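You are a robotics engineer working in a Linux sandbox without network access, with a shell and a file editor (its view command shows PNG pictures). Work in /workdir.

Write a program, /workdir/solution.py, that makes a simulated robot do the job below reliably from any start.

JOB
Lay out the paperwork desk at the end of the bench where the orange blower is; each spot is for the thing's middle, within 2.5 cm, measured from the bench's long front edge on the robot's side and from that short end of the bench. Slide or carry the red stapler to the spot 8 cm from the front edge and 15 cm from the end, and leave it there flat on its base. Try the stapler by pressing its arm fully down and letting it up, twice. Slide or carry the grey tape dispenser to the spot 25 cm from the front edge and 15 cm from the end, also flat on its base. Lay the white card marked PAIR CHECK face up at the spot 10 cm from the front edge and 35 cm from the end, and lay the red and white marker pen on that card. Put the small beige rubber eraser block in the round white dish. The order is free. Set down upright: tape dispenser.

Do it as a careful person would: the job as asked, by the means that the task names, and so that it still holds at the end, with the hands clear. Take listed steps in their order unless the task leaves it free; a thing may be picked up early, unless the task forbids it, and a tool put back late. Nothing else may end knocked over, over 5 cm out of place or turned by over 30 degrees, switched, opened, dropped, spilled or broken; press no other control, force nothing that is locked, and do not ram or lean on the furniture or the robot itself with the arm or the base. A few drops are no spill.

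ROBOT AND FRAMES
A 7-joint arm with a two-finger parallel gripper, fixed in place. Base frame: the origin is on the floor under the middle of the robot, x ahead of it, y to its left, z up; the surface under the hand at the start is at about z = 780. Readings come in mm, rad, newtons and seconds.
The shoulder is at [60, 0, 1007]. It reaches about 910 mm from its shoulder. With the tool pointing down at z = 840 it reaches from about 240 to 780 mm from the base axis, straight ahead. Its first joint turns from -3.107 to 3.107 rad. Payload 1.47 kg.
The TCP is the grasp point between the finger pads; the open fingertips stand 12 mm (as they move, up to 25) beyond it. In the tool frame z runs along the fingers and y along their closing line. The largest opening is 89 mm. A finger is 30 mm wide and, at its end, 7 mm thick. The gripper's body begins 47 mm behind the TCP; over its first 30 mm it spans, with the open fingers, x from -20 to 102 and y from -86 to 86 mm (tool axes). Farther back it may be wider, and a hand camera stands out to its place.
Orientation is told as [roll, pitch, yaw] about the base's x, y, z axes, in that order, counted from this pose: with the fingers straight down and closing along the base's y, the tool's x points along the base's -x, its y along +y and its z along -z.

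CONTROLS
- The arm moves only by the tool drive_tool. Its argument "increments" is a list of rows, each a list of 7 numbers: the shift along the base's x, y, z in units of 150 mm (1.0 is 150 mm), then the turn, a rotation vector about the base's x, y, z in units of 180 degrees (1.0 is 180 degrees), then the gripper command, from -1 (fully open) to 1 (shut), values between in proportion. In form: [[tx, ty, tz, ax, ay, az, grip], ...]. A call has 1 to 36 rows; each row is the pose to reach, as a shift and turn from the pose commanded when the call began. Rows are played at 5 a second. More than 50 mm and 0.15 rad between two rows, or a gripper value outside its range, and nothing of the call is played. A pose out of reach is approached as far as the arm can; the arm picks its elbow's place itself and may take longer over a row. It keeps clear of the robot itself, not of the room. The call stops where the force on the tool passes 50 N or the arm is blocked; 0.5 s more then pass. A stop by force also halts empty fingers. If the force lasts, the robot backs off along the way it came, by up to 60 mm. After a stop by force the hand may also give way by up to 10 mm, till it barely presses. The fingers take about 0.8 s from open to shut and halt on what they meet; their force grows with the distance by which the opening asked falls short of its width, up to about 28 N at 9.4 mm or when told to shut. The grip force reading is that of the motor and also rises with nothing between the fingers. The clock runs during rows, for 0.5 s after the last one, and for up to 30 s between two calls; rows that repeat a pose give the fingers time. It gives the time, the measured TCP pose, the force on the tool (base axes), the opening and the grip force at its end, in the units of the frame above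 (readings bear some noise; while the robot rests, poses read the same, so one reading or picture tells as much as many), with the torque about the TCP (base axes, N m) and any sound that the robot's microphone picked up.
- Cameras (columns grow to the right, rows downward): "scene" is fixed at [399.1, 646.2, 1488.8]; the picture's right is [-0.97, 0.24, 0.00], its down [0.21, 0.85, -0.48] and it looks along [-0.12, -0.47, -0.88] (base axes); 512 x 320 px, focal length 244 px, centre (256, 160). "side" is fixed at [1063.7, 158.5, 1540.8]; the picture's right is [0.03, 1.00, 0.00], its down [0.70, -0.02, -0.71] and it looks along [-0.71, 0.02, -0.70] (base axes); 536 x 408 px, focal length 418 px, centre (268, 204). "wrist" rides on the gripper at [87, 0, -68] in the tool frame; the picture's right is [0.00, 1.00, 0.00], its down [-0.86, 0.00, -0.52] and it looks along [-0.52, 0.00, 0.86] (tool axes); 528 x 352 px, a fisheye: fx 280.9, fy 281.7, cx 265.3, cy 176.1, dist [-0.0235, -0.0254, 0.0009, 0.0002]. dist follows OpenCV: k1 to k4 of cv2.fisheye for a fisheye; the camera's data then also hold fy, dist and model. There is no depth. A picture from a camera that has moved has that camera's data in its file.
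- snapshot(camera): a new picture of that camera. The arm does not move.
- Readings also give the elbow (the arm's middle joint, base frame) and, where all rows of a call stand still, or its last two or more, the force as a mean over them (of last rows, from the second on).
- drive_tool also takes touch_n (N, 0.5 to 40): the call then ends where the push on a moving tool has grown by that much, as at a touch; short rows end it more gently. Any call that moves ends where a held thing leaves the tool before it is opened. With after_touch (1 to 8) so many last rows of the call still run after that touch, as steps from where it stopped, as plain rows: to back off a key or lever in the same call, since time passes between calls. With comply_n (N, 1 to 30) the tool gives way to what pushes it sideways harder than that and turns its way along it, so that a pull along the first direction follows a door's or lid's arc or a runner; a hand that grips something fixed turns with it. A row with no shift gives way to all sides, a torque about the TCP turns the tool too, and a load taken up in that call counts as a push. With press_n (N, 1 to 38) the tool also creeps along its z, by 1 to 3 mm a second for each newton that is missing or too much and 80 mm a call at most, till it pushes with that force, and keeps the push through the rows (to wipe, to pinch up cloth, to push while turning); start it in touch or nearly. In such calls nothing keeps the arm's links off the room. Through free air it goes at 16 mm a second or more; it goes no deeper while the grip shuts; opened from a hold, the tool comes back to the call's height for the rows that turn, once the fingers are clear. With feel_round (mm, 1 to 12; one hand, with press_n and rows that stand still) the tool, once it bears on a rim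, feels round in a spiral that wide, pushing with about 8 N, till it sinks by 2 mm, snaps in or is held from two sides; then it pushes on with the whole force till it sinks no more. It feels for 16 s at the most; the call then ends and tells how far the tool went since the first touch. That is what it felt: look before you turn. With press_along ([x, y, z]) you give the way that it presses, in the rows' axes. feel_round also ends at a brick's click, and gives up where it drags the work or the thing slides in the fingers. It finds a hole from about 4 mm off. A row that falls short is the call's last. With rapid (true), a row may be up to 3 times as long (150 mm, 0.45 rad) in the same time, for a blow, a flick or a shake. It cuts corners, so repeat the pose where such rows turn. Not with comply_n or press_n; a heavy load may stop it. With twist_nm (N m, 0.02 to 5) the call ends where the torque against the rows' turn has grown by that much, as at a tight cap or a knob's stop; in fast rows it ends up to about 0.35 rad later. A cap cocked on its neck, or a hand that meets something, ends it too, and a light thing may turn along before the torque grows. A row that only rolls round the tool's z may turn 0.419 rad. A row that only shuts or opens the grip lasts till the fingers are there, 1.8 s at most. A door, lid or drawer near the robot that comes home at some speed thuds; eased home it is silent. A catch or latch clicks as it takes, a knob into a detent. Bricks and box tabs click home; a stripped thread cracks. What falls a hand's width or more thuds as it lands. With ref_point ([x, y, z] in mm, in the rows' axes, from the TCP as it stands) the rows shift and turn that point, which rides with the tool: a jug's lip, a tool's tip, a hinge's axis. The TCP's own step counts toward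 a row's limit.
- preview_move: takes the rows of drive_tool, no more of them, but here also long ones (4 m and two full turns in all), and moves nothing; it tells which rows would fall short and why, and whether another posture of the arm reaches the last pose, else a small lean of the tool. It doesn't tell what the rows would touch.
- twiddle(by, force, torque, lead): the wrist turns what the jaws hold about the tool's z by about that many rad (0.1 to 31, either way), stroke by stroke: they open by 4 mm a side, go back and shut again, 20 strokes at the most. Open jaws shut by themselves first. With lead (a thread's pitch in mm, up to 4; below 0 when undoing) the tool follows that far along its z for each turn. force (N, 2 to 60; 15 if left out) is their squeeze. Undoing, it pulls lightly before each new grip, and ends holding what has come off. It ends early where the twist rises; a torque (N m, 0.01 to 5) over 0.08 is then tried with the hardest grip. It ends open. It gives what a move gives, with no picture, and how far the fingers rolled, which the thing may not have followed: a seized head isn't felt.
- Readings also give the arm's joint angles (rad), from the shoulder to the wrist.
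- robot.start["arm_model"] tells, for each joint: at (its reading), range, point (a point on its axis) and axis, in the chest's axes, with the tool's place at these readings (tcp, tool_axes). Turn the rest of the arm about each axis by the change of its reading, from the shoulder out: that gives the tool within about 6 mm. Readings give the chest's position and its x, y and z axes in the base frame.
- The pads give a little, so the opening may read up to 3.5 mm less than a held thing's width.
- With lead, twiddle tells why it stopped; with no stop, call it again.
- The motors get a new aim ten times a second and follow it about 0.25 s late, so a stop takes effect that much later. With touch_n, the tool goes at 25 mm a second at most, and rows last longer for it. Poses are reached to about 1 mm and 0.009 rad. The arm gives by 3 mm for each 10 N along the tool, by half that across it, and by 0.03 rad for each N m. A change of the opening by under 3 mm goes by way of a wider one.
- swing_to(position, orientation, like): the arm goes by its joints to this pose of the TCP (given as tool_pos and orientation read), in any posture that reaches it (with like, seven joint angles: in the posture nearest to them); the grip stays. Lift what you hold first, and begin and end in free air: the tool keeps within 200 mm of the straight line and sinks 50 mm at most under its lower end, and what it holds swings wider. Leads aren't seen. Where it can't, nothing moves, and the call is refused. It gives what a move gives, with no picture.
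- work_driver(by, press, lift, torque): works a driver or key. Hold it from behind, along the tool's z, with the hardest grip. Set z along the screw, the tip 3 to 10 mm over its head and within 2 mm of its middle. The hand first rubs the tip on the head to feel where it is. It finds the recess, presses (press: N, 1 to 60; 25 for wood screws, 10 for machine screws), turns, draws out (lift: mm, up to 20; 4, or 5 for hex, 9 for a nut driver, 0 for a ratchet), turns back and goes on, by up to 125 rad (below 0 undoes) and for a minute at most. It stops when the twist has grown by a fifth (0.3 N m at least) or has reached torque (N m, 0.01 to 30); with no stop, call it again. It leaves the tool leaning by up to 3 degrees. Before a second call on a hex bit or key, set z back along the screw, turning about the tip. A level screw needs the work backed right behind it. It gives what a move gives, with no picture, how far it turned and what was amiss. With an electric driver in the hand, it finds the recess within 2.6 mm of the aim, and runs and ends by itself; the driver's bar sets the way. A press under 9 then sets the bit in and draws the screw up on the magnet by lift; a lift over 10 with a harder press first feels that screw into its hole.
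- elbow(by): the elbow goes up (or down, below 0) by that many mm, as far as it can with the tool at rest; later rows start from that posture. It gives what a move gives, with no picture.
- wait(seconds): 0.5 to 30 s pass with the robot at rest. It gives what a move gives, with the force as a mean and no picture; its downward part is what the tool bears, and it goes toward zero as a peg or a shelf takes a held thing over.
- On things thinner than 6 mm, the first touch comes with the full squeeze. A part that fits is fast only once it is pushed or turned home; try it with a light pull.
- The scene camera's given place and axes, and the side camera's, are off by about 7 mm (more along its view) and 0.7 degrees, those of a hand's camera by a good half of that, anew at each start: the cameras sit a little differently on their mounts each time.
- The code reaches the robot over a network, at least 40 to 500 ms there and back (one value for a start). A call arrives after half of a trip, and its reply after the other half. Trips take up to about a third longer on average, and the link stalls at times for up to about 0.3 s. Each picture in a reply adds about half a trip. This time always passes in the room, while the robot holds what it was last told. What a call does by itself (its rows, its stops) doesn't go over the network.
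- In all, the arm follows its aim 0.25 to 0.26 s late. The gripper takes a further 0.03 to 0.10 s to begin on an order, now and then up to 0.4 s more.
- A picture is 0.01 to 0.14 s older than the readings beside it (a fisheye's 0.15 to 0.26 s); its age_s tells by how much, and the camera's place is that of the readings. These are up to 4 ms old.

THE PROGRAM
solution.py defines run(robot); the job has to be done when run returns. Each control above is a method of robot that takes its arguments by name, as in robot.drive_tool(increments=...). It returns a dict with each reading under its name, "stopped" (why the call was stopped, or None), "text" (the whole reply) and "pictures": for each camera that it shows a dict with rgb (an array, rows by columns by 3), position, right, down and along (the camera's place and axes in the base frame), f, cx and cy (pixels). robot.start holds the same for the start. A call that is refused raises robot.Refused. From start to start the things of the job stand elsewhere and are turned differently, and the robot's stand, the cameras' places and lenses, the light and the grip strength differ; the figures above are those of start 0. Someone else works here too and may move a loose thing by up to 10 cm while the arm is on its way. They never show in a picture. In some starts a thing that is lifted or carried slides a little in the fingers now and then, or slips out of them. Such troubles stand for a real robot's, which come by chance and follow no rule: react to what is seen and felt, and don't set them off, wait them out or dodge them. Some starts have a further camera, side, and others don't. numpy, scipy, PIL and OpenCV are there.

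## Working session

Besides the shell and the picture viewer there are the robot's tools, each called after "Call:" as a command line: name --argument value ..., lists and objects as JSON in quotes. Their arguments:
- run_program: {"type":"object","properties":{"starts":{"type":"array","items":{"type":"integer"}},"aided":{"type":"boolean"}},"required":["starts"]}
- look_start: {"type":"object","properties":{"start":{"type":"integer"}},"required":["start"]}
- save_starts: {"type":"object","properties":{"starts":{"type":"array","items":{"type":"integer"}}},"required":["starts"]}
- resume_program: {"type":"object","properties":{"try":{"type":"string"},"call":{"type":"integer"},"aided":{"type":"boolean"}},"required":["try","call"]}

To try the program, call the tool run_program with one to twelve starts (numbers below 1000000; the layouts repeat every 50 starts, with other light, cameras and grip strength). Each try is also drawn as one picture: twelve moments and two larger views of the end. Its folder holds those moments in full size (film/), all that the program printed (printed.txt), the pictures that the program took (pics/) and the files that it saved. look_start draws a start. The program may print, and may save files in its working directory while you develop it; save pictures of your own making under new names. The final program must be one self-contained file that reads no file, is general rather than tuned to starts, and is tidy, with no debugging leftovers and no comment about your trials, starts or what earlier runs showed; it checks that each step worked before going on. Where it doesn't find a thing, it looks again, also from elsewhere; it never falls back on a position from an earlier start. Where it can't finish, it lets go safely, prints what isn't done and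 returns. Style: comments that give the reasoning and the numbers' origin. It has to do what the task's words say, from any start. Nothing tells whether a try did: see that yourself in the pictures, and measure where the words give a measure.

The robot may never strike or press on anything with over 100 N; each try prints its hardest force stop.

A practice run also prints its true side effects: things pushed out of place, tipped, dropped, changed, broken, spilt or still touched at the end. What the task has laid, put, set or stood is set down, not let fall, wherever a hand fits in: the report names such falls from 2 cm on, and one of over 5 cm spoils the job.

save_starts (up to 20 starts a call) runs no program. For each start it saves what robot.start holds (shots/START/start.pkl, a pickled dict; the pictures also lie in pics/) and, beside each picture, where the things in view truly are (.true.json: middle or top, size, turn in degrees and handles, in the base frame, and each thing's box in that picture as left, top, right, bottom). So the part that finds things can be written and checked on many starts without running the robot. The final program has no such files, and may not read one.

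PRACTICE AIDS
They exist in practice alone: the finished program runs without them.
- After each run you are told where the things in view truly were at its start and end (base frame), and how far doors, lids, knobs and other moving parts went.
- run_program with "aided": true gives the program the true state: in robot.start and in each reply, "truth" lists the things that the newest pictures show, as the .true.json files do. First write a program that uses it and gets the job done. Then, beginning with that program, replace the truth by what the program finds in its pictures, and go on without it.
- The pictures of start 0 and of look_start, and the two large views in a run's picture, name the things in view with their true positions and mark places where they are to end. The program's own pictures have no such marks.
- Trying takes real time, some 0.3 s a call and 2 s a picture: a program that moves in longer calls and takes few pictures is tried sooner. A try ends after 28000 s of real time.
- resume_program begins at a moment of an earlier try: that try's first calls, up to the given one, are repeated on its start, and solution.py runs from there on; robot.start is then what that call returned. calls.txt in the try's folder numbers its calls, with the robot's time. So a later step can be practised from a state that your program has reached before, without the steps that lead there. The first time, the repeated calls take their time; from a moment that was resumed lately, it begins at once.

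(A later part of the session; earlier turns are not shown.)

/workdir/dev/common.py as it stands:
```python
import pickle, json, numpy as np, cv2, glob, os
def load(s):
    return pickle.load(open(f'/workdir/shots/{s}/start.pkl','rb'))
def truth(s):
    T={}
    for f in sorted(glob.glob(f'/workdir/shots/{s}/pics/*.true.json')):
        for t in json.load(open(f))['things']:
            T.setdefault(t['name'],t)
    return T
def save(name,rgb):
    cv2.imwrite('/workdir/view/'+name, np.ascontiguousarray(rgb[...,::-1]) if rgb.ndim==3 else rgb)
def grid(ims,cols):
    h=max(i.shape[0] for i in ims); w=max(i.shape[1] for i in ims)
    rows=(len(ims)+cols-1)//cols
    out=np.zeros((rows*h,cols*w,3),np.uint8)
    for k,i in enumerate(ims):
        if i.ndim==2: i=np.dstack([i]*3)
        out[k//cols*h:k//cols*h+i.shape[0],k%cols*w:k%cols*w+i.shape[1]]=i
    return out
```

```bash
cd /workdir/dev; cat v3.py v4.py
```

```text
from v2 import *
# ----------------------------------------------------------------- obstacles


class Clutter:
    """Height map of all that stands on the bench and is no part of the job. Space starts
    out full, and each ray that ends on bare bench empties what it passes through."""
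    LEVELS = np.arange(6.0, 200.0, 8.0)
    # No such ray passes low over the middle of a thing, so its height is capped by its
    # looks. These are the things' heights with 4 mm added; the shoes stand for the rest.
    BLOWER, SHOES, SHOE_BOX, SCALE = 190.0, 112.0, 92.0, 23.0

    def __init__(self, bench, pictures):
        self.bench = bench
        corners = np.array([bench.spot(u, v) for u in (0, 950) for v in (0, 600)])
        self.grid = Grid(4.0, corners.min(axis=0), corners.max(axis=0))
        margins = bench.margins(self.grid.xy)
        self.ground = (margins.min(axis=-1) > 12) & (margins < (950, 600)).all(axis=-1)
        self.full = np.repeat(self.ground[None], len(self.LEVELS), axis=0)
        for picture in pictures:
            self.carve(picture)
        # Worn patches and scraps of tape are never "bare", but still near the bench's colour.
        colour, seen = mosaic(self.grid, pictures, "bench", bench.z)
        self.covered = (colour < 0.3) & seen
        self.caps = self._caps(pictures)

    def away_from(self, mask):
        if not mask.any():
            return np.full(mask.shape, np.inf)
        return ndimage.distance_transform_edt(~mask) * self.grid.step

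    def _caps(self, pictures):
        def coloured(layer, level):
            colour, seen = mosaic(self.grid, pictures, layer, self.bench.z + level)
            return (colour > 0.5) & seen & self.ground

        blower = ndimage.binary_opening(coloured("orange", 50), iterations=3)
        caps = np.where(self.away_from(blower) < 60, self.BLOWER, self.SHOES)
        # Only the scale and the box are grey over more than 110 mm both ways, and only over
        # the scale can the space have been emptied to under 80 mm.
        grey = ndimage.binary_fill_holes(coloured("grey", self.SCALE))
        cores, count = ndimage.label(self.away_from(~grey) > 55)
        heights = self.full.cumprod(axis=0).sum(axis=0) * 8
        for core in range(1, count + 1):
            away = self.away_from(cores == core)
            low = np.median(heights[away < 55]) < 80
            caps[away < 82] = self.SCALE if low else self.SHOE_BOX
        return caps

    def carve(self, picture):
        for level, full in zip(self.LEVELS, self.full):
            xy = self.grid.xy[full]
            pixels = picture.pixels(np.c_[xy, np.full(len(xy), self.bench.z + level)])
            bare = ndimage.map_coordinates(picture.layers["bare"], pixels.T[::-1], order=0)
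            full[full] = bare < 0.5

    def exempt(self, thing):
        """Where a thing of the job lies, nothing else stands."""
        self.ground &= thing.gap(self.grid.xy) > 8

    def points(self):
        """The tops of what is left. It counts only if it rises from a covered part of the
        bench and overhangs that by 20 mm at most; the rest is space that no picture happened
        to show against bare bench. A shoe's heel, on a stem too thin to show, stands out
        from its sole by up to 120 mm."""
        feet = self.full[0] & self.ground
        solid = ndimage.binary_propagation(
            ndimage.binary_opening(feet & self.covered, iterations=2), mask=feet)
        soles = ndimage.binary_opening(solid & (self.caps == self.SHOES), iterations=5)
        near = self.ground & ((self.away_from(solid) < 20) | (self.away_from(soles) < 120))
        heights = np.zeros(solid.shape)
        for level, full in zip(self.LEVELS, self.full):
            left = full & near & (level < self.caps)
            solid = left & ndimage.binary_dilation(solid, iterations=5, mask=left)
            heights[solid] = level + 8
        heights = np.minimum(heights, self.caps)
        return np.c_[self.grid.xy[heights > 0], self.bench.z + heights[heights > 0]]
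from v3 import *
# ----------------------------------------------------------------------- arm

SHOULDER = np.array([60.0, 0.0, 1007.0])


class Trouble(Exception):
    """A step can't be done."""


@dataclass
class Pose:
    xyz: np.ndarray
    yaw: float
    tilt: float = 0.0

    def __post_init__(self):
        self.axes = tool_axes(self.yaw, self.tilt)

    @staticmethod
    def of_camera(xy, z, yaw, tilt):
        return Pose(np.append(xy, z) - tool_axes(yaw, tilt) @ CAMERA_IN_TOOL, yaw, tilt)

    def raised(self, by):
        return replace(self, xyz=self.xyz + [0, 0, by])

    def backed_to(self, z):
        """Drawn back along the fingers till the TCP is at this height."""
        return replace(self, xyz=self.xyz + self.axes[:, 2] * (z - self.xyz[2]) / self.axes[2, 2])

    def twist(self):
        """The wrist's last joint is at mid-range when the camera faces away from the robot."""
        return self.yaw - heading(self.xyz) + 180

    def untwisted(self):
        """The same pose with its yaw counted so that the wrist can get there."""
        return replace(self, yaw=self.yaw - self.twist() + wrap(self.twist()))

    def towards(self, other, count):
        return [Pose(self.xyz + share * (other.xyz - self.xyz),
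                     self.yaw + share * (other.yaw - self.yaw),
                     self.tilt + share * (other.tilt - self.tilt))
                for share in np.arange(1, count + 1) / count]

    def stretch(self):
        """Distance of the wrist, 247 mm behind the TCP, from the shoulder; 712 at most."""
        return distance(self.xyz - 247 * self.axes[:, 2], SHOULDER)

    def within_reach(self):
        """Drawn in towards the robot, at the same height, if the arm can't stretch so far."""
        return replace(self, xyz=self.xyz - np.append(
            1.15 * max(0, self.stretch() - 695) * unit(heading(self.xyz)), 0))

    def strain(self):
        """0 for an easy pose, over 200 for one that the arm can't take. The last joint
        ends at 175 degrees, and the twist is up to 20 off its reading."""
        stretch, twist = self.stretch(), abs(self.twist())
        return (max(0, stretch - 675) / 4 + 200 * (stretch > 702)
                + max(0, twist - 105) / 6 + 400 * (twist > 155))

    def clearance(self, points, boxes):
        """Least gap between the points and boxes of the hand that come in along the
        fingers. The boxes are taken as solid from one side of the hand to the other."""
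        x, y, z = ((points - self.xyz) @ self.axes).T
        y = np.abs(y)
        return min(np.max([xs[0] - x, x - xs[1], y - ys[1], z - zs[1]], axis=0).min(initial=99)
                   for xs, ys, zs in boxes)


def hand_boxes(opening):
    return finger_boxes(opening) + PALM_BOXES


def hand_points(opening):
    """Points all over the side of the hand that faces the work, in the tool frame."""
    return np.vstack([tops((*xs, ys[1], zs[1])) for xs, ys, zs in hand_boxes(opening)])


ANY_HAND = np.vstack([hand_points(FULL_OPENING), hand_points(20)])[::3]


class Arm:
    def __init__(self, robot):
        self.robot = robot
        self.state = robot.start
        self.grip = None

    @property
    def pose(self):
        _, tilt, yaw = np.degrees(self.state["orientation"])
        return Pose(np.array(self.state["tool_pos"], float), yaw, tilt).untwisted()

    @property
    def opening(self):
        return self.state["gripper_width"]

    def push(self):
        """The upward force on the tool."""
        return self.state.get("mean force", self.state["force"])[2]

    def swing(self, pose):
        """Goes to a pose by the joints, ending with the elbow up and the wrist at mid-range."""
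        self.state = self.robot.swing_to(
            position=pose.xyz.tolist(), orientation=np.radians([0, pose.tilt, pose.yaw]).tolist(),
            like=[np.radians(heading(pose.xyz)), -0.5, 0, 1.7, 0, 1.4, 0])

    def drive(self, rows, **options):
        self.state = self.robot.drive_tool(
            increments=[[*map(float, row), self.grip] for row in rows], **options)
        return not self.state["stopped"]

    def follow(self, poses, step=40.0, **options):
        """Goes through the poses, step mm a row. False if the robot stopped on the way."""
        path, last = [], self.pose
        for pose in poses:
            # Under 5 degrees a row keeps a call's whole turn under half a circle.
            turn = np.hypot(pose.yaw - last.yaw, pose.tilt - last.tilt)
            path += last.towards(pose, int(max(distance(pose.xyz, last.xyz) / step, turn / 4.9)) + 1)
            last = pose
        for first in range(0, len(path), 34):
            part = path[first:first + 34]
            now = Rotation.from_euler("xyz", self.state["orientation"]).as_matrix() @ TOOL_DOWN
            rows = [[*(pose.xyz - self.state["tool_pos"]) / 150,
                     *Rotation.from_matrix(pose.axes @ now.T).as_rotvec() / np.pi] for pose in part]
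            # The arm lags by 0.25 s and a picture by as much again: two rows of rest.
            if not self.drive(rows + rows[-1:] * 2, **options) or not self.near(part[-1], 9):
                return False
        return True

    def near(self, pose, gap):
        now = self.pose
        return (distance(now.xyz, pose.xyz) < gap
                and np.hypot(wrap(now.yaw - pose.yaw), now.tilt - pose.tilt) < 3)

    def go(self, pose, step=40.0, **options):
        """Goes to a pose, and once more if it ended short. True if it got there."""
        arrived = self.follow([pose], step, **options)
        if arrived and not self.near(pose, 1.5):
            arrived = self.follow([pose], step, **options)
        return arrived and self.near(pose, 5)

    def set_opening(self, opening):
        grip = float(np.clip(1 - 2 * opening / FULL_OPENING, -1, 1))
        if grip != self.grip:
            self.grip = grip
            self.drive([[0.0] * 6] * 3)


# ------------------------------------------------------------------ planning


@dataclass
class Grip:
    """A way to put the fingers on a thing, in the thing's own frame."""
    x: float                          # along its length
    tips: float                       # height of the fingertips over its base
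    width: float                      # the opening while they work
    opening: float                    # the opening on the way in and out
    cost: float                       # how much worse than the best way, as mm of clearance
    turn: float = 0.0                 # of the tool against the thing
    tilt: float = 0.0
    y: float = 0.0                    # across it
    firm: bool = True                 # False: only good for getting it out of a corner

    def pose(self, thing):
        """The lower corner of a leaning fingertip counts for the height, and the point
        12 mm up the pad for the place."""
        yaw, lean = thing.yaw + self.turn, np.radians(self.tilt)
        height = self.tips + 15 * abs(np.sin(lean)) + 12 * np.cos(lean)
        pad = thing.world(np.array([self.x, self.y, height]))
        return Pose(pad - (tip_length(self.width) - 12) * tool_axes(yaw, self.tilt)[:, 2],
                    yaw, self.tilt)


def variants(grips, turns=(0, 180), tilts=(0,)):
    return [replace(grip, turn=grip.turn + turn, tilt=tilt, cost=grip.cost + abs(tilt) / 8)
            for grip, turn, tilt in product(grips, turns, tilts)]


LEANS = (0, 12, 24, 34, -12)
ALL_ROUND = range(0, 360, 15)
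# Low, in the middle and with 7 mm to spare beside each finger is best. The other grips
# are for things that stand close to their neighbours.
GRIPS = {
    # Leaning fingers would meet the stapler's thin base at one point and let it swivel,
    # so they take it higher up, by its arm.
    STAPLER: [grip for x in (0, -18, 18, -36, 36, 54) for spare in (14, 9)
              for tips, tilts in ((5, (0,)), (22, LEANS))
              for grip in variants([Grip(x, tips, 36, 36 + spare,
                                         abs(x) / 8 + (tips - 5) / 4 + (14 - spare) / 2)], tilts=tilts)],
    DISPENSER: variants([Grip(x, tips, 58, 58 + spare, abs(x) / 3 + (tips - 12) / 4 + (14 - spare) / 2,
                              firm=abs(x) < 20)
                         for x in (0, -14, 14, -45, 45) for tips in (12, 20, 28)
                         for spare in (14, 9)]
                        + [Grip(28, 57, 19, 34, 14)], tilts=LEANS),
    PEN: variants([Grip(x, 2.5, 16, 34, abs(x) / 5) for x in (0, -15, 15, -30, 30)], tilts=(0, 15)),
    # Only when held upright by its narrow side does the eraser fit into the dish with the fingers.
    ERASER: (variants([Grip(0, 3, 40, 56, 0), Grip(0, 6, 40, 49, 4)], tilts=(0, 12, -12))
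             + variants([Grip(x, 3, 40, 50, 2 + abs(x) / 8, firm=False) for x in (0, -16, 16)]
                        + [Grip(0, 3, 56, 66, 3 + abs(y) / 6, turn=90, y=y, firm=False)
                           for y in (0, -12, 12)], tilts=(0, 12, 24, 36, 48, -12, -20))),
    # The card is too thin to pinch: shut fingers press on it and slide it.
    CARD: variants([Grip(x, 2, 0, 0, abs(x) / 8 + abs(y) / 6, y=y)
                    for x in (0, -30, 30) for y in (0, -20, 20)], ALL_ROUND, (0, 12)),
    # Fingers spread inside the dish, above an eraser on its floor, drag it.
    DISH: variants([Grip(0, 29, 52, 30, 0)], ALL_ROUND, (0, 8)),
}
# Near the front of the stapler's arm, where its top is 57 mm high.
PRESSES = variants([Grip(-41, 57, 0, 0, 0)], (0, 90, 180, 270))


def shoves(kind, end):
    """Shut fingers, which stand out by up to 22 mm, low down and 6 mm off one end of a thing."""
    return variants([Grip(end * (kind.size[0] / 2 + 22 + 6), kind.size[2] / 6, 0, 0, 0)],
                    (0, 90, 180, 270), LEANS)


def crowding(clearance):
    """Cost of a gap: none from 12 mm on, and steep below the 3 mm that fits may be off."""
    return np.maximum(0, 12 - clearance) * 0.7 + np.maximum(0, 3 - clearance) * 5


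def cheapest(options, further):
    """The least (cost, option) once further(option), which is slow and never below 0, is added."""
    best = (np.inf, None)
    for cost, option in sorted(options, key=lambda pair: pair[0]):
        if cost < best[0]:
            best = min(best, (cost + further(option), option), key=lambda pair: pair[0])
    return best


def underside(thing, grip):
    """Points under the hand and the thing that it holds."""
    pose = grip.pose(thing)
    return np.vstack([hand_points(grip.width) @ pose.axes.T + pose.xyz,
                      thing.world(thing.kind.body * [1, 1, 0])])


def plan_route(bench, obstacles, thing, goal, grip, toll):
    """The cheapest way for a held thing to its goal, as (xy, yaw, lift needed) every 15 mm.
    It turns at one place. Each mm that it must be lifted adds toll to the cost of a mm of
    the way, and obstacles close beside it or the bench's edge add some too."""
    ends = np.array([thing.xy, goal.xy])
    grid = Grid(5.0, ends.min(axis=0) - 260, ends.max(axis=0) + 260)
    heights = grid.heights(obstacles - [0, 0, bench.z])
    margin = bench.margins(grid.xy).min(axis=-1)
    patch = Grid(grid.step, (-150, -150), (151, 151))

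    def lift_needed(yaw):
        below = underside(replace(thing, xy=np.zeros(2), yaw=yaw, z=0.0), grip)
        shape = patch.heights(-below)     # mirrored, as a dilation wants it
        return np.maximum(0, ndimage.grey_dilation(heights, footprint=shape > -1000, structure=shape))

    def price(lift):
        return (1 + toll * (lift + 0.3 * ndimage.maximum_filter(lift, size=7))
                + 3 * (margin < 50) + 100 * (margin < 15))

    def spread(lift, source):
        index = np.arange(lift.size).reshape(lift.shape)
        cost = price(lift).ravel()
        one, two, length = [], [], []
        for a, b, long in ((index[1:], index[:-1], 1), (index[:, 1:], index[:, :-1], 1),
                           (index[1:, 1:], index[:-1, :-1], 1.414),
                           (index[1:, :-1], index[:-1, 1:], 1.414)):
            one.append(a.ravel())
            two.append(b.ravel())
            length.append(long * (cost[one[-1]] + cost[two[-1]]) / 2)
        graph = sparse.csr_matrix((np.hstack(length), (np.hstack(one), np.hstack(two))),
                                  shape=(lift.size,) * 2)
        return dijkstra(graph, False, index[grid.cells(source)], return_predecessors=True)

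    def trace(before, cell):
        cells = [cell]
        while before[cells[-1]] >= 0:
            cells.append(before[cells[-1]])
        return cells

    yaws = np.linspace(thing.yaw, goal.yaw, int(abs(goal.yaw - thing.yaw) / 15) + 2)
    lifts = [lift_needed(yaw) for yaw in yaws]
    turning = np.max(lifts, axis=0)
    (out, to_start), (home, to_goal) = spread(lifts[0], thing.xy), spread(lifts[-1], goal.xy)
    corner = np.argmin(out + home + 10 * price(turning).ravel())
    first, second = trace(to_start, corner)[::-1], trace(to_goal, corner)
    turn = [corner] * len(yaws)
    xy = grid.xy.reshape(-1, 2)[first + turn + second]
    xy[0], xy[-1] = ends
    yaw = np.r_[[thing.yaw] * len(first), yaws, [goal.yaw] * len(second)]
    lift = np.r_[lifts[0].ravel()[first], turning.ravel()[turn], lifts[-1].ravel()[second]]
    # At both ends the hand is known to fit, whatever the coarse raster says.
    lift[(distance(xy, ends[0]) < 14) | (distance(xy, ends[1]) < 14)] = 0
    lift = ndimage.maximum_filter1d(lift, 11)
    xy[2:-2] = ndimage.uniform_filter1d(xy, 5, axis=0)[2:-2]
    return [(xy[k], yaw[k], lift[k]) for k in [*range(0, len(xy) - 2, 3), -1]]
```

```bash
cd /workdir/dev; sed -n 1,340p v5.py
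```

```text
from v4 import *
# ----------------------------------------------------------------------- job

# The spots asked for, as distances from the bench's end and from its front edge.
SPOTS = {STAPLER: (150, 80), DISPENSER: (150, 250), CARD: (350, 100)}
SPOT_LEEWAY = 22.0                    # of the 25 mm allowed, 3 are kept for the measuring
DISH_LEEWAY = 47.0                    # likewise of the 50 mm that it may end out of place
DISH_RADIUS = DISH.size[0] / 2
DISH_FLOOR = 8.0
WEIGHTS = {STAPLER: 2.1, DISPENSER: 6.1}      # N, as the wrist feels them; the rest is light
TOUCH = 2.5                           # N; the force readings scatter by under 1


def around(xy, radii, step=15):
    return np.array([xy + radius * unit(angle) for radius in radii
                     for angle in (range(0, 360, step) if radius else [0])])


def finger_room(goal, dish_xy):
    """Gap between a dish at these places and a thing, with the fingers beside its middle
    as they let go: 30 mm wide, and standing out by 4 mm of opening and 14.3 of their own."""
    fingers = replace(goal, kind=replace(goal.kind, size=(30, goal.kind.size[1] + 2 * 18.3, 0)))
    return np.minimum(goal.gap(dish_xy) - 3, fingers.gap(dish_xy)) - DISH_RADIUS


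class Desk:
    def __init__(self, robot):
        self.robot = robot
        self.arm = Arm(robot)
        self.mount = np.zeros(6)
        self.bench = self.clutter = self.dish_home = None
        self.things = {}
        self.touches = []             # poses on the way to which the hand met something
        self.aims = {}                # where the stapler and the dispenser were last to go
        self.sag = 0                  # by how much the held thing may have slid down
        self.presses = 0

    # -- looking

    def snapshot(self):
        return self.robot.snapshot(camera="wrist")["pictures"]["wrist"]

    def overviews(self):
        """Camera poses over the clutter's front, so that its faces are seen edge on, and
        over the desk. They are turned and leant differently, which the calibration needs."""
        views = ((700, 270, 370, -125, 30), (480, 290, 370, -180, 15),
                 (170, 360, 420, -90, 30), (120, 120, 350, 0, 10))
        return [Pose.of_camera(self.bench.spot(u, v), self.bench.z + height,
                               heading(self.bench.along) + turn, tilt).untwisted().within_reach()
                for u, v, height, turn, tilt in views]

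    def survey(self):
        """Finds the bench, the camera's true seat, the clutter and the things."""
        def pictures():
            return [Picture(shot, FULL_OPENING, self.mount) for shot in shots]

        self.arm.set_opening(FULL_OPENING)
        shots = []
        for bearing in (65, 30, -5, -40, 100):        # the last two only if need be
            pose = Pose.of_camera(480 * unit(bearing), BENCH_Z + 400, bearing - 180, 30)
            if not shots:
                self.arm.swing(pose)
            self.arm.follow([pose])
            shots.append(self.snapshot())
            self.bench = len(shots) >= 3 and rough_bench(pictures(), BENCH_Z)
            if self.bench:
                break
        else:
            raise Trouble("the bench's end with the blower isn't in sight")
        for pose in self.overviews():
            self.arm.follow([pose])
            shots.append(self.snapshot())
        z = calibrate(pictures(), self.mount)
        views = pictures()
        self.bench = refine_bench(rough_bench(views, z) or self.bench, views)
        self.clutter = Clutter(self.bench, views)
        for kind in KINDS:
            self.note(self.seek(kind, views, Grid(3.0)))

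    def seek(self, kind, pictures, grid):
        """The card may be partly under or behind the tall things, and the tape in the
        dispenser has nearly the eraser's colour."""
        tall = [self.things[other] for other in (STAPLER, DISPENSER) if other in self.things]
        if kind is CARD:
            pictures = [picture.without(tall) for picture in pictures]
        fit = find(kind, pictures, self.bench, grid, self.things.get(kind))
        if fit and kind is ERASER and any(thing.gap(fit.xy) < 10 for thing in tall):
            return None
        return fit

    def note(self, thing):
        """Keeps a new fit. A dish that has jumped was moved by someone else, and then
        belongs where they put it."""
        if thing is None:
            return
        if thing.kind is DISH:
            if self.dish_home is None:
                self.dish_home = thing.xy
            elif DISH in self.things and thing.differs(self.things[DISH], 15):
                self.dish_home = self.dish_home + thing.xy - self.things[DISH].xy
        self.things[thing.kind] = thing
        self.clutter.exempt(thing)

    def look(self, wanted, held=None):
        """Takes a picture, seeks one thing in it and checks whether others in plain view
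        have moved. True if the wanted one was found."""
        picture = Picture(self.snapshot(), self.arm.opening, self.mount).without([held] if held else [])
        self.clutter.carve(picture)
        z, found = self.bench.z, False
        for kind in KINDS:
            known = self.things.get(kind)
            if kind is wanted:
                middle, reach = picture.on_plane(picture.centre, z)[0], picture.origin[2] - z + 60
            elif known and picture.shows(known) and not (held and held.kind is kind):
                middle, reach = known.xy, 180
            else:
                continue
            fit = self.seek(kind, [picture], Grid(3.0, middle - reach, middle + reach))
            if kind is wanted:
                found = fit is not None
                self.note(fit)
            elif fit and fit.score > max(kind.sure + 0.1, 0.6) and fit.differs(known, 10):
                self.note(fit)
        return found

    def view_of(self, xy, turn=0):
        """The pose from which the camera looks straight down on a place."""
        return Pose.of_camera(xy, self.bench.z + 300, heading(xy) - 180 + turn, 30)

    def locate(self, kind):
        """Looks for a thing from here, then from over its last place, then from all over."""
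        self.arm.set_opening(FULL_OPENING)
        if self.look(kind):
            return self.things[kind]
        last = self.things.get(kind)
        for pose in [self.view_of(last.xy, turn) for turn in (45, -45) if last] + self.overviews():
            self.travel(pose)
            if self.look(kind):
                return self.things[kind]
        raise Trouble(f"the {kind.name} is nowhere to be seen")

    def thing(self, kind):
        return self.things.get(kind) or self.locate(kind)

    # -- keeping clear

    def obstacles(self, *ignored):
        """Points on all that stands up from the bench, save the ignored kinds."""
        return np.vstack([self.clutter.points()] + [
            thing.body() for kind, thing in self.things.items() if kind not in (CARD, *ignored)])

    def room(self, *ignored):
        """A function that gives the distance in plan from places to the nearest obstacle."""
        tree = cKDTree(self.obstacles(*ignored)[:, :2])
        return lambda xy: tree.query(xy)[0]

    def headroom(self):
        """A function that gives how far a pose must go up for the hand to keep 25 mm from
        everything, and to be no lower than 160 mm, which is good for a look."""
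        grid = Grid(5.0)
        heights = ndimage.maximum_filter(grid.heights(self.obstacles()), size=11) + 25

        def missing(pose):
            hand = ANY_HAND @ pose.axes.T + pose.xyz
            return max(0, self.bench.z + 160 - pose.xyz[2],
                       np.max(heights[grid.cells(hand[:, :2])] - hand[:, 2]))
        return missing

    def hover(self, pose, missing=None):
        """The pose drawn back along the fingers till the hand is clear."""
        missing = missing or self.headroom()
        while missing(pose) > 0.5:
            pose = pose.backed_to(pose.xyz[2] + min(missing(pose), 15))
        return pose

    def rise(self):
        """A lost hold stops the first try, so there is a second."""
        for _ in range(2):
            hover = self.hover(self.arm.pose)
            if hover.xyz[2] < self.arm.pose.xyz[2] + 9 or self.arm.follow([hover], step=25):
                break

    def travel(self, pose):
        """Takes the empty hand to a pose, over everything that is on the way."""
        self.rise()
        start, missing = self.arm.pose, self.headroom()
        path = start.towards(pose, int(max(distance(start.xyz, pose.xyz) / 25,
                                           abs(start.yaw - pose.yaw) / 9.5)) + 1)
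        lifts = ndimage.maximum_filter1d([missing(p) for p in path], 3)
        path = [p.raised(lift).within_reach() for p, lift in zip(path, lifts)]
        if not self.arm.follow(path + [pose.raised(missing(pose)).within_reach()]):
            if self.arm.state["stopped"]:
                raise Trouble("something is in the arm's way")

    def hand_gap(self, pose, opening, obstacles):
        near = obstacles[distance(obstacles[:, :2], pose.xyz[:2]) < 200]
        if pose.tilt:                 # a leaning hand can meet an obstacle's side as well
            near = np.vstack([near - np.outer(near[:, 2] - self.bench.z, [0, 0, share])
                              for share in (0, 0.2, 0.4, 0.6)])
        return pose.clearance(near, hand_boxes(opening))

    def choose_goal(self, thing, grip, goals, obstacles):
        """Of goals that are as good for the job, the one that suits a grip best, and its cost."""
        options = []
        for goal in goals:
            pose = grip.pose(goal).untwisted()
            goal = replace(goal, yaw=pose.yaw - grip.turn)
            options.append((pose.raised(60).strain() + abs(goal.yaw - thing.yaw) / 40, goal))
        return cheapest(options, lambda goal: crowding(
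            self.hand_gap(grip.pose(goal), grip.width + 8, obstacles) + 4))

    def choose_grip(self, thing, grips, goals=None):
        """The grip that is easiest for the arm and keeps the hand clearest, both here and at
        the goal, and its gap here. Having to set the thing down and grip it anew counts as 15."""
        obstacles = self.obstacles(thing.kind, *[ERASER] * (thing.kind is DISH))
        at_goal = self.obstacles(thing.kind, *[DISH] * (thing.kind is ERASER))
        missing, options = self.headroom(), []
        for grip in grips:
            pose = grip.pose(thing).untwisted()
            cost = (grip.cost + pose.strain() + abs(pose.yaw - self.arm.pose.yaw) / 120
                    + 3 * max(0, 3 - pose.clearance(thing.body(), PALM_BOXES))
                    + 25 * sum(distance(pose.xyz, bad.xyz) < 12 for bad in self.touches))
            options.append((cost, replace(grip, turn=pose.yaw - thing.yaw)))

        def gap(grip):
            return self.hand_gap(grip.pose(thing), max(grip.opening, grip.width), obstacles)

        def further(grip):
            pose = grip.pose(thing)
            cost = crowding(gap(grip)) + max(0, self.hover(pose, missing).strain() - pose.strain())
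            if goals:
                last = grip if grip.firm else grips[0]
                cost += self.choose_goal(thing, last, goals(), at_goal)[0] + 15 * (not grip.firm)
            return cost

        grip = cheapest(options, further)[1]
        return grip, gap(grip)

    def free_place(self, thing, grip, waiting):
        """The nearest place where a held thing can be let go and later gripped in the best
        way. If it has to wait there, that is off the desk's spots as well."""
        obstacles = self.obstacles(thing.kind)
        taken = [self.things[CARD]] if CARD in self.things else []
        if waiting:
            taken += [Thing(kind, self.spot(kind), heading(self.bench.along), self.bench.z)
                      for kind in SPOTS if kind is not thing.kind]
        tree = cKDTree(np.vstack([obstacles] + [other.body() for other in taken])[:, :2])
        options = []
        for xy in around(thing.xy, range(30, 331, 15)):
            there = replace(thing, xy=xy, z=self.bench.z)
            plan = there.body()[::3, :2]
            options.append((distance(xy, thing.xy) / 20 + 3 * crowding(tree.query(plan)[0].min() - 8)
                            + 3 * max(0, 30 - self.bench.margins(plan).min()), there))

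        def awkward(there, grip, spare):
            pose = grip.pose(there).untwisted()
            return pose.strain() + crowding(self.hand_gap(pose, grip.opening, obstacles) - spare)

        return cheapest(options, lambda there: awkward(there, grip, 0) + min(
            awkward(there, best, 10) for best in variants(GRIPS[thing.kind][:1])))[1]

    # -- handling

    def approach(self, kind, grips, goals=None):
        """Brings the fingertips to 15 mm over a thing, and returns it with the grip to use.
        Someone may move it meanwhile, so it is seen afresh from above and from there."""
        thing, doubted = self.thing(kind), False
        for _ in range(6):
            grip, _ = self.choose_grip(thing, grips, goals)
            self.travel(self.hover(grip.pose(thing)))
            thing = self.locate(kind)
            grip, gap = self.choose_grip(thing, grips, goals)
            pose = grip.pose(thing)
            hover, now = self.hover(pose), self.arm.pose
            if distance(hover.xyz, now.xyz) > 60 or abs(hover.yaw - now.yaw) > 45:
                self.travel(hover)
                if self.locate(kind).differs(thing, 8):
                    thing = self.things[kind]
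                    continue
                thing = self.things[kind]
                pose = grip.pose(thing)
            if gap < -4:              # more than the maps and shapes are drawn too large
                raise Trouble(f"there is no room for the hand at the {kind.name}")
            self.arm.set_opening(grip.opening)
            self.travel(self.hover(pose))
            above = pose.backed_to(pose.xyz[2] + kind.size[2] + 15 - grip.tips)
            if not self.arm.go(above, step=5, touch_n=TOUCH):
                self.touches.append(pose)
                thing = self.back_off(kind)
                continue
            seen = self.look(kind)
            if not self.things[kind].differs(thing, 7) and (seen or doubted):
                self.things[kind] = thing
                return thing, grip
            thing, doubted = self.things[kind], not seen
        raise Trouble(f"the hand doesn't get at the {kind.name}")

    def back_off(self, kind):
        self.rise()
        return self.locate(kind)

    def pick(self, thing, grip):
        """Feels its way down round a thing and grips it. True if the width is right."""
        if not self.arm.go(grip.pose(thing), step=3, touch_n=TOUCH):
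            print(f"touched something on the way down to the {thing.kind.name}")
            self.touches.append(grip.pose(thing))
            return False
        self.arm.set_opening(0)
        self.sag = 0
        if self.holds(grip):
            return True
        print(f"missed the {thing.kind.name}")
        self.arm.set_opening(grip.opening)
        return False

    def holds(self, grip):
        return abs(self.arm.opening - grip.width) < 6

    def in_hand(self, thing, grip):
        """Where the held thing is now."""
        pose = self.arm.pose
        thing = replace(thing, yaw=pose.yaw - grip.turn)
        shift = pose.xyz - grip.pose(thing).xyz
        return replace(thing, xy=thing.xy + shift[:2], z=thing.z + shift[2])

    def carry(self, thing, grip, goal):
        """Carries a thing 12 mm over whatever is under it, so that a slip does no harm. A
        heavy one is weighed every 120 mm: if it has sagged on to the bench, it is held higher."""
        obstacles, weight = self.obstacles(thing.kind), WEIGHTS.get(thing.kind)
        if weight and CARD in self.things:        # sagging, it would sweep the card along
            obstacles = np.vstack([obstacles, self.things[CARD].body() + [0, 0, 16]])
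        route = plan_route(self.bench, obstacles, thing, goal, grip, toll=0.1)
        poses = [grip.pose(replace(thing, xy=xy, yaw=yaw, z=self.bench.z + lift + 12))
                 for xy, yaw, lift in route]
        stage = 8 if weight else len(poses)
        for first in range(0, len(poses), stage):
            if not self.arm.follow([p.raised(self.sag) for p in poses[first:first + stage]], step=20):
                return False
            if weight and -self.arm.push() < 0.7 * weight:
                print(f"the {thing.kind.name} sags in the fingers")
```

```bash
cd /workdir/dev; sed -n 340,660p v5.py; cat dbg.py; cat replay.py pic.py
```

```text
                print(f"the {thing.kind.name} sags in the fingers")
                self.sag = min(self.sag + 12, 24)
        return self.arm.go(poses[-1].raised(self.sag), step=20)

    def lower(self, grip, goal):
        """Lowers the held thing till its weight is taken, or 5 mm past the goal's level.
        True if it got within 9 mm of that level."""
        pose = grip.pose(goal)
        self.arm.follow([pose.raised(-5)], step=1.5, touch_n=WEIGHTS.get(goal.kind, 0) + 2)
        return self.arm.pose.xyz[2] < pose.xyz[2] + self.sag + 9

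    def deliver(self, thing, grip, goals, support):
        """Sets the held thing down at one of goals(). The support that it is to lie on or in
        is looked at once more before that. True if it has come down there."""
        obstacles = self.obstacles(thing.kind, support)
        goal = self.choose_goal(thing, grip, goals(), obstacles)[1]
        if not self.carry(thing, grip, goal):
            return False
        if support:
            held, before = self.in_hand(thing, grip), self.things[support]
            self.look(support, held)
            if self.things[support].differs(before, 7):
                goal = self.choose_goal(held, grip, goals(), obstacles)[1]
                if not self.carry(held, grip, goal):
                    return False
            else:                     # the earlier view of it was the better one
                self.things[support] = before
        return self.lower(grip, goal)

    def move(self, kind, goals=None, support=None):
        """One try at taking a thing to one of goals(), or else just to a free place."""
        way = self.choose_shove(self.thing(kind))
        if way:
            return self.shove(kind, way)
        thing, grip = self.approach(kind, GRIPS[kind], goals)
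        if self.pick(thing, grip):
            if not (goals and grip.firm and self.deliver(thing, grip, goals, support)):
                if self.holds(grip):
                    held = self.in_hand(thing, grip)
                    self.carry(held, grip, self.free_place(held, grip, waiting=not goals))
                if self.holds(grip):
                    self.lower(grip, replace(self.in_hand(thing, grip), z=self.bench.z))
            self.things[kind] = replace(self.in_hand(thing, grip), z=self.bench.z)
            if self.holds(grip):      # the dish has no room for more than 5 mm
                self.arm.set_opening(grip.width + (5 if support is DISH else 8))
            else:
                print(f"the {kind.name} slipped out of the fingers")
        self.back_off(kind)

    def choose_shove(self, thing):
        """How far a thing has to go along its length before it can be gripped; mostly 0.
        A shove is worth it where the hand has under 2 mm to spare or has touched something."""
        obstacles = self.obstacles(thing.kind)[:, :2]
        least = min(0, thing.gap(obstacles).min() - 2)
        options = [(15 * sum(thing.gap(bad.xyz[:2]) < 10 for bad in self.touches), 0)]
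        for side in (-1, 1):
            cost = crowding(2) + crowding(self.choose_grip(thing, shoves(thing.kind, -side))[1])
            for way in side * np.arange(30, 211, 30):
                there = thing.ahead(way)
                if (there.gap(obstacles).min() < least
                        or self.bench.margins(there.body()[:, :2]).min() < 10):
                    break
                options.append((cost + abs(way) / 20, way))
        return cheapest(options, lambda way: crowding(
            self.choose_grip(thing.ahead(way), GRIPS[thing.kind])[1]))[1]

    def shove(self, kind, way):
        """Pushes a thing along its length, which can't tip it over. It may veer, so after
        100 mm at most it is looked at again."""
        planned, side, way = self.things[kind], np.sign(way), np.clip(way, -100, 100)
        thing, grip = self.approach(kind, shoves(kind, -side), lambda: [planned.ahead(way)])
        if thing.differs(planned, 15):
            pass                      # someone has moved it, so the plan is void
        elif self.arm.go(grip.pose(thing), step=3, touch_n=TOUCH):
            # Sliding takes less than its weight; more means that it has met something.
            self.arm.follow([grip.pose(thing.ahead(way + side * more)) for more in (10, 0)],
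                            step=5, touch_n=WEIGHTS.get(kind, 0) + 4)
            self.things[kind] = replace(thing, xy=self.in_hand(thing, grip).xy)
        else:
            self.touches.append(grip.pose(thing))
        self.back_off(kind)

    def drag_dish(self, xy):
        dish, grip = self.approach(DISH, GRIPS[DISH])
        # An eraser that leans inside may stop the fingers early; 8 mm under the rim will do.
        self.arm.go(grip.pose(dish), step=3, touch_n=TOUCH)
        short = self.arm.pose.xyz[2] - grip.pose(dish).xyz[2]
        if short < DISH.size[2] - 8 - grip.tips:
            self.arm.set_opening(grip.width)
            self.arm.go(grip.pose(replace(dish, xy=xy)).raised(short), step=4, touch_n=12)
            self.arm.set_opening(grip.opening)
        # This shift is the robot's own, so it must not be taken for someone else's.
        self.things[DISH] = replace(dish, xy=self.in_hand(dish, grip).xy)
        if self.eraser_in(dish):
            eraser = self.things[ERASER]
            self.things[ERASER] = replace(eraser, xy=eraser.xy + self.things[DISH].xy - dish.xy)
        self.back_off(DISH)

    def slide_card(self):
        """One stroke. The fingers creep over the card by a tenth to a quarter of the way, so
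        strokes are kept to 105 mm; 12 N is enough for the pads to take it along."""
        card, grip = self.approach(CARD, GRIPS[CARD])
        goal = replace(card, xy=self.spot(CARD) + 0.1 * (self.spot(CARD) - card.xy).clip(-80, 80))
        route = plan_route(self.bench, self.obstacles(), card, goal, grip, toll=3)[:8]
        pose = grip.pose(card)
        self.arm.follow([pose.raised(-4)], step=2, touch_n=3)
        level = self.arm.pose.xyz[2] - pose.xyz[2]
        if level < 6:
            self.arm.drive([[0.0] * 6] * 4, press_n=12)
            self.arm.follow([grip.pose(replace(card, xy=xy)).raised(level) for xy, _, _ in route[1:]],
                            step=10, press_n=12)
            self.things[CARD] = replace(card, xy=self.in_hand(card, grip).xy)
        self.back_off(CARD)

    def press_stapler(self):
        """The arm's spring takes 7 N over its 12 mm of travel, so 11 N at that depth means
        that it has come down on the base."""
        stapler, grip = self.approach(STAPLER, PRESSES)
        top = grip.pose(stapler)
        while self.presses < 2:
            free = self.arm.push()
            self.arm.follow([top.raised(3)], step=4)
            self.arm.follow([top.raised(-13)], step=2)
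            for _ in range(9):
                if self.arm.push() - free > 11:
                    break
                self.arm.drive([[0, 0, -1.5 / 150, 0, 0, 0]] * 3)
            depth = top.xyz[2] - self.arm.pose.xyz[2]
            pressed = self.arm.push() - free > 11 and 9 < depth < 19
            self.arm.follow([top.raised(10)], step=4)
            if not pressed:
                break
            self.presses += 1
        self.back_off(STAPLER)

    def let_go(self):
        """After trouble: sets down whatever is held, and takes the hand clear."""
        if self.arm.grip == 1 and self.arm.opening > 8:
            pose = self.arm.pose
            self.arm.follow([pose.raised(self.bench.z + 25 - pose.xyz[2])], step=2, touch_n=8)
            self.arm.set_opening(self.arm.opening + 8)
        if self.clutter:
            self.rise()

    # -- laying out

    def spot(self, kind):
        return self.bench.spot(*SPOTS[kind])

    def dish_places(self, places, *ignored):
        """Cost of having the dish at each place: close to others or to the bench's edge."""
        gaps = self.room(DISH, ERASER, PEN, *ignored)(places) - DISH_RADIUS
        margin = min(50, self.bench.margins(self.dish_home).min())
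        return crowding(gaps + 4) + 3 * np.maximum(0, margin - self.bench.margins(places).min(axis=1))

    def arrange(self, kind):
        """The pose at a thing's spot and the dish's last place that leave most to spare, of
        the spot's 25 mm, of the dish's 50 mm and between the two."""
        thing, dish = self.thing(kind), self.thing(DISH)
        places = np.vstack([dish.xy, around(self.dish_home, (12, 22, 30, 36, 41, 45))])
        away = distance(places, self.dish_home)
        dish_cost = (self.dish_places(places, kind) + away / 10 + np.maximum(0, away - 38)
                     + 100 * (away > DISH_LEEWAY) + 5 * (distance(places, dish.xy) > 0))
        room = self.room(kind, DISH, ERASER, PEN)
        rim = kind.body[np.abs(kind.body[:, 1]) == kind.size[1] / 2]
        options = []
        for xy, turn in product(around(self.spot(kind), (0, 7, 13, 17, 20), 20), range(-80, 91, 10)):
            goal = replace(thing, xy=xy, yaw=heading(self.bench.along) + turn, z=self.bench.z)
            costs = (dish_cost + np.clip(6 - finger_room(goal, places), 0, 8)
                     + 3 * np.maximum(0, 3 + DISH_RADIUS - goal.gap(places)))
            off = distance(xy, self.spot(kind))
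            cost = (costs.min() + off / 4 + max(0, off - 14) + abs(turn) / 25
                    + crowding(room(goal.world(rim)[:, :2]).min() - 8))
            options.append((cost, goal, places[np.argmin(costs)]))
        return min(options, key=lambda option: option[0])[1:]

    def make_room(self, place):
        """Takes away what lies in this place and isn't yet where it belongs. True if
        there was something; the caller then plans anew."""
        for kind in (PEN, ERASER, STAPLER, DISPENSER, CARD):
            thing = self.thing(kind)
            if kind is place.kind or place.gap_to(thing) > 5:
                continue
            if kind is ERASER and self.eraser_in(self.thing(DISH)) or kind in SPOTS and self.on_spot(kind):
                continue
            if kind is CARD:
                self.slide_card()
            else:
                self.move(kind)
            return True
        return False

    def set_out(self, kind):
        """One try at standing the stapler or the dispenser on its spot. Where the dish leaves
        no room for the fingers, it is first drawn aside."""
        goal, dish_xy = self.arrange(kind)
        dish = self.things[DISH]
        if finger_room(goal, dish.xy) < 2:
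            places = around(dish_xy, range(0, 41, 4))
            aside = places[np.argmin(self.dish_places(places, kind) + distance(places, dish_xy) / 4
                                     + 2 * np.maximum(0, 6 - finger_room(goal, places)))]
            if self.make_room(replace(dish, xy=aside)):
                return
            self.drag_dish(aside)
            if finger_room(goal, self.things[DISH].xy) < 0:
                return
        if not self.make_room(goal):
            self.aims[kind] = goal.xy
            self.move(kind, lambda: [goal, replace(goal, yaw=goal.yaw + 180)])

    def return_dish(self):
        places = around(self.dish_home, (0, 12, 22, 30, 34, 38, 41, 43, 45), 5)
        gaps = np.min([self.thing(kind).gap(places) for kind in (STAPLER, DISPENSER)], axis=0)
        self.drag_dish(places[np.argmin(self.dish_places(places, STAPLER, DISPENSER)
                                        + distance(places, self.dish_home) / 2
                                        + 2 * np.maximum(0, 3 + DISH_RADIUS - gaps))])

    def lay_card(self):
        card = self.thing(CARD)
        on_top = [kind for kind in (PEN, STAPLER, DISPENSER) if card.gap_to(self.thing(kind)) < -3]
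        if on_top:
            self.move(on_top[0])
        elif not self.make_room(replace(card, xy=self.spot(CARD))):
            self.slide_card()

    def lay_pen(self):
        def goals():
            card = self.things[CARD]
            return [Thing(PEN, card.xy, card.yaw + turn, card.z + CARD.size[2]) for turn in (0, 180)]

        if not self.on_spot(CARD):
            raise Trouble("the pen has to wait for the card")
        self.move(PEN, goals, CARD)

    def put_eraser(self):
        # The fingers fill the dish's narrower bottom, so they stop 6 mm over its floor.
        self.thing(DISH)
        self.move(ERASER, lambda: [Thing(ERASER, self.things[DISH].xy, yaw, self.bench.z + DISH_FLOOR + 6)
                                   for yaw in ALL_ROUND], DISH)

    # -- checking

    def on_spot(self, kind):
        """Within 15 mm, or as near as the neighbours allow."""
        xy = self.thing(kind).xy
        allowed = distance(self.aims.get(kind, self.spot(kind)), self.spot(kind)) + 5
        return distance(xy, self.spot(kind)) < np.clip(allowed, 15, SPOT_LEEWAY)

    def eraser_in(self, dish):
        """Within 15 mm of the middle it can't be lying across the 82 mm wide mouth."""
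        return ERASER in self.things and distance(self.things[ERASER].xy, dish.xy) < 15

    def pen_on_card(self):
        return self.thing(CARD).gap(self.thing(PEN).xy) < -18

    def steps(self):
        """(what is to be done, whether it is, one try at it, tries allowed). The eraser goes
        first and the card late, as that clears the others' spots and the card's way. The
        dispenser goes before the stapler, as it can be gripped from above when they are close."""
        return [
            ("put the eraser in the dish", lambda: self.eraser_in(self.thing(DISH)), self.put_eraser, 5),
            ("stand the tape dispenser on its spot", lambda: self.on_spot(DISPENSER),
             lambda: self.set_out(DISPENSER), 8),
            ("stand the stapler on its spot", lambda: self.on_spot(STAPLER),
             lambda: self.set_out(STAPLER), 8),
            ("press the stapler twice", lambda: self.presses >= 2, self.press_stapler, 3),
            ("draw the dish back to its place",
             lambda: distance(self.thing(DISH).xy, self.dish_home) < DISH_LEEWAY, self.return_dish, 3),
            ("lay the card on its spot", lambda: self.on_spot(CARD), self.lay_card, 12),
            ("lay the pen on the card", self.pen_on_card, self.lay_pen, 5),
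        ]

    def inspect(self):
        """Looks at each thing once more from straight above."""
        for kind in (PEN, CARD, STAPLER, DISPENSER, DISH, ERASER):
            pose = self.view_of(self.thing(kind).xy)
            if distance(pose.xyz, self.arm.pose.xyz) > 40:
                self.travel(pose)
            self.locate(kind)

    def attempt(self, action):
        """Trouble with one step doesn't keep the others from being tried."""
        try:
            action()
        except (Trouble, self.robot.Refused) as trouble:
            print(trouble)
            self.let_go()
            return False
        return True

    def lay_out(self):
        """Works through the steps, checks the whole desk, and mends what has gone amiss.
        Returns what isn't done."""
        def work(name, done, one_try, tries):
            for _ in range(tries):
                if done():
                    break
                print("about to", name)
                one_try()
            if done():
                undone.remove(name)

        undone = [name for name, *_ in self.steps()]
        if not self.attempt(self.survey):
            return undone
        for _ in range(3):
            undone = [name for name, *_ in self.steps()]
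            for step in self.steps():
                self.attempt(lambda: work(*step))
            if self.attempt(self.inspect):
                undone = [name for name, done, *_ in self.steps() if not done()]
                if not undone:
                    break
        return undone


def run(robot):
    undone = Desk(robot).lay_out()
    print("not done: " + "; ".join(undone) if undone else "the desk is laid out")


# ---- DEBUG (development only)
import pickle as _pk, time as _time
_NAMES = {'stapler': 'stapler', 'tape dispenser': 'tape dispenser', 'card': 'check card', 'marker pen': 'marker pen', 'eraser': 'crepe eraser', 'dish': 'dipping dish'}
_LOG = []; _T = {}; _D = []; _OUT = []; _T0 = {}
import builtins as _b
def print(*a): _OUT.append(' '.join(map(str, a)))
def _uv(xy): return np.round(_D[0].bench.margins(np.array(xy[:2]))).astype(int).tolist() if _D and _D[0].bench else None
class _Spy:
    def __init__(s, r): s.r = r; s.start = r.start; s.Refused = r.Refused; s.n = 0; s.last = r.start
    def __getattr__(s, name):
        f = getattr(s.r, name)
        def call(**k):
            o = f(**k); s.n += 1
            for t in o.get('truth') or []: _T[t['name']] = t; _T0.setdefault(t['name'], t)
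            if name == 'snapshot':
                _LOG.append(dict(n=s.n, pic=o['pictures']['wrist'], at=s.last, truth=o.get('truth'), mount=_D[0].mount.copy(), things={k.name: (t.xy, t.yaw, t.z) for k, t in _D[0].things.items()}))
            elif 'tool_pos' in o:
                s.last = o
                opt = {a: b for a, b in k.items() if a != 'increments'}
                print(f"      #{s.n} t{o['clock']:.0f} {name[:5]} r{len(k.get('increments', []))} uv{_uv(o['tool_pos'])} h{o['tool_pos'][2]-780:.1f} rpy{np.round(np.degrees(o['orientation'])).astype(int).tolist()} w{o['gripper_width']} F{o.get('mean force', o['force'])} j3 {o['joint angles'][2]:.1f}", opt if name[0] == 'd' and opt else '', ('TOUCH' if 'changed by as much' in (o['stopped'] or '') else 'STOP ' + o['stopped'][:110] if o['stopped'] else ''), o.get('heard') or '')
            return o
        return call
_note = Desk.note
def _note2(self, thing):
    if thing is not None:
        t = _T.get(_NAMES[thing.kind.name]); e = ''
        if t and 'centre' in t: e = f"err {np.round(thing.xy - t['centre'][:2], 1)} {wrap(thing.yaw - t['yaw'], thing.kind.period or 1):.0f} z{t['centre'][2]-780:.0f}"
        print(f"    fit[{len(_LOG)-1}] {thing.kind.name} {_uv(thing.xy)} yaw{wrap(thing.yaw):.0f} s{thing.score:.2f}", e)
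    _note(self, thing)
Desk.note = _note2
def _wrap(name, show):
    f = getattr(Desk, name)
    def g(self, *a, **k):
        r = f(self, *a, **k); print('  ', name, show(self, a, r)); return r
    setattr(Desk, name, g)
_wrap('approach', lambda s, a, r: (a[0].name, ' '.join(f'{k}={float(v):.0f}' for k, v in vars(r[1]).items()), 'clear', round(float(r[1].pose(r[0]).clearance(s.obstacles(a[0], ERASER if a[0] is DISH else None), hand_boxes(max(r[1].opening, r[1].width)))), 1)))
_wrap('arrange', lambda s, a, r: (_uv(r[0].xy), round(r[0].yaw), 'dish', _uv(r[1]), 'home', _uv(s.dish_home), 'gap', round(float(r[0].gap(r[1]) - 45))))
_wrap('choose_shove', lambda s, a, r: (a[0].kind.name, int(r)))
_wrap('free_place', lambda s, a, r: (r.kind.name, _uv(r.xy)))
_look = Desk.look
def _look2(self, wanted, held=None):
    r = _look(self, wanted, held)
    if not r: print(f'    NOT FOUND[{len(_LOG)-1}]', wanted.name)
    return r
Desk.look = _look2
_init = Desk.__init__
def _init2(self, robot): _init(self, robot); _D[:] = [self]
Desk.__init__ = _init2
_run = run
def run(robot):
    t0 = _time.process_time(); _LOG.clear(); _T.clear(); _D.clear(); _OUT.clear(); _T0.clear()
    try: _run(_Spy(robot))
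    finally:
        d = _D[0]
        _pk.dump(dict(log=_LOG, bench=d.bench and vars(d.bench), home=d.dish_home), open('log.pkl', 'wb'))
        open('dbg.txt', 'w').write('\n'.join(_OUT))
        _b.print(' '.join(('NF%s%s' % (l[13:l.index(']')+1], l.split()[-1][:4]) if 'NOT F' in l else l.split()[4][:5] if l.startswith('about') else '<' + l[:60] + '>') for l in _OUT if l[0] != ' ' or 'NOT F' in l)[:500], '| STOPs', sum('STOP' in l for l in _OUT))
        if 'bench end' in _T:
            U = unit(_T['bench end']['yaw']); V = unit(_T['bench end']['yaw'] + 90); C = _T['bench end']['top'][:2] - 240 * U - 170 * V
            c = lambda n, T=_T: np.array(T[n]['centre'][:2])
            _b.print('off:', [round(float(distance(c(_NAMES[k.name]), C + u * U + v * V))) for k, (u, v) in SPOTS.items()], 'pen', round(distance(c('marker pen'), c('check card'))), 'eraser', round(distance(c('crepe eraser'), c('dipping dish'))), 'dish', round(distance(c('dipping dish'), c('dipping dish', _T0))))
        _b.print('cpu', round(_time.process_time() - t0), 'pictures', len(_LOG))
import pickle,glob
from common import *
from v5 import *
NAMES={STAPLER:'stapler',DISPENSER:'tape dispenser',CARD:'check card',PEN:'marker pen',ERASER:'crepe eraser',DISH:'dipping dish'}
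def runlog(name): return pickle.load(open(f'/workdir/runs/{name}/log.pkl','rb'))
def pic(R,i): o=R['log'][i]; return Picture(o['pic'],o['at']['gripper_width'],R['log'][-1]['mount'])
def desk(name,upto):
    R=runlog(name); L=R['log']
    class F: start=L[upto]['at']
    d=Desk(F); d.mount=L[-1]['mount']; d.bench=Bench(**R['bench']); d.clutter=Clutter(d.bench,[pic(R,i) for i in range(7)])
    for i in range(7,upto+2):
        if i<=upto: d.clutter.carve(pic(R,i))
        for k in KINDS:
            if k.name in L[i]['things']: d.things[k]=Thing(k,*L[i]['things'][k.name]); d.clutter.exempt(d.things[k])
    d.dish_home=R['home']; return d
import sys,pickle,glob
from common import *
from v5 import *
def runlog(name): return pickle.load(open(glob.glob(f'/workdir/runs/{name}')[0]+'/log.pkl','rb'))
def draw(o,things=None):
    p=Picture(o['pic'],o['at']['gripper_width'],o['mount']); r=o['pic']['rgb'].copy()
    return r,p
if __name__=='__main__':
    ims=[]
    for a in sys.argv[1:]:
        if '_' in a: L=runlog(a)['log']; continue
        r,p=draw(L[int(a)]); cv2.putText(r,a,(5,20),0,.6,(255,255,0)); ims.append(r)
    save('a.png',grid(ims,min(3,len(ims))))
```

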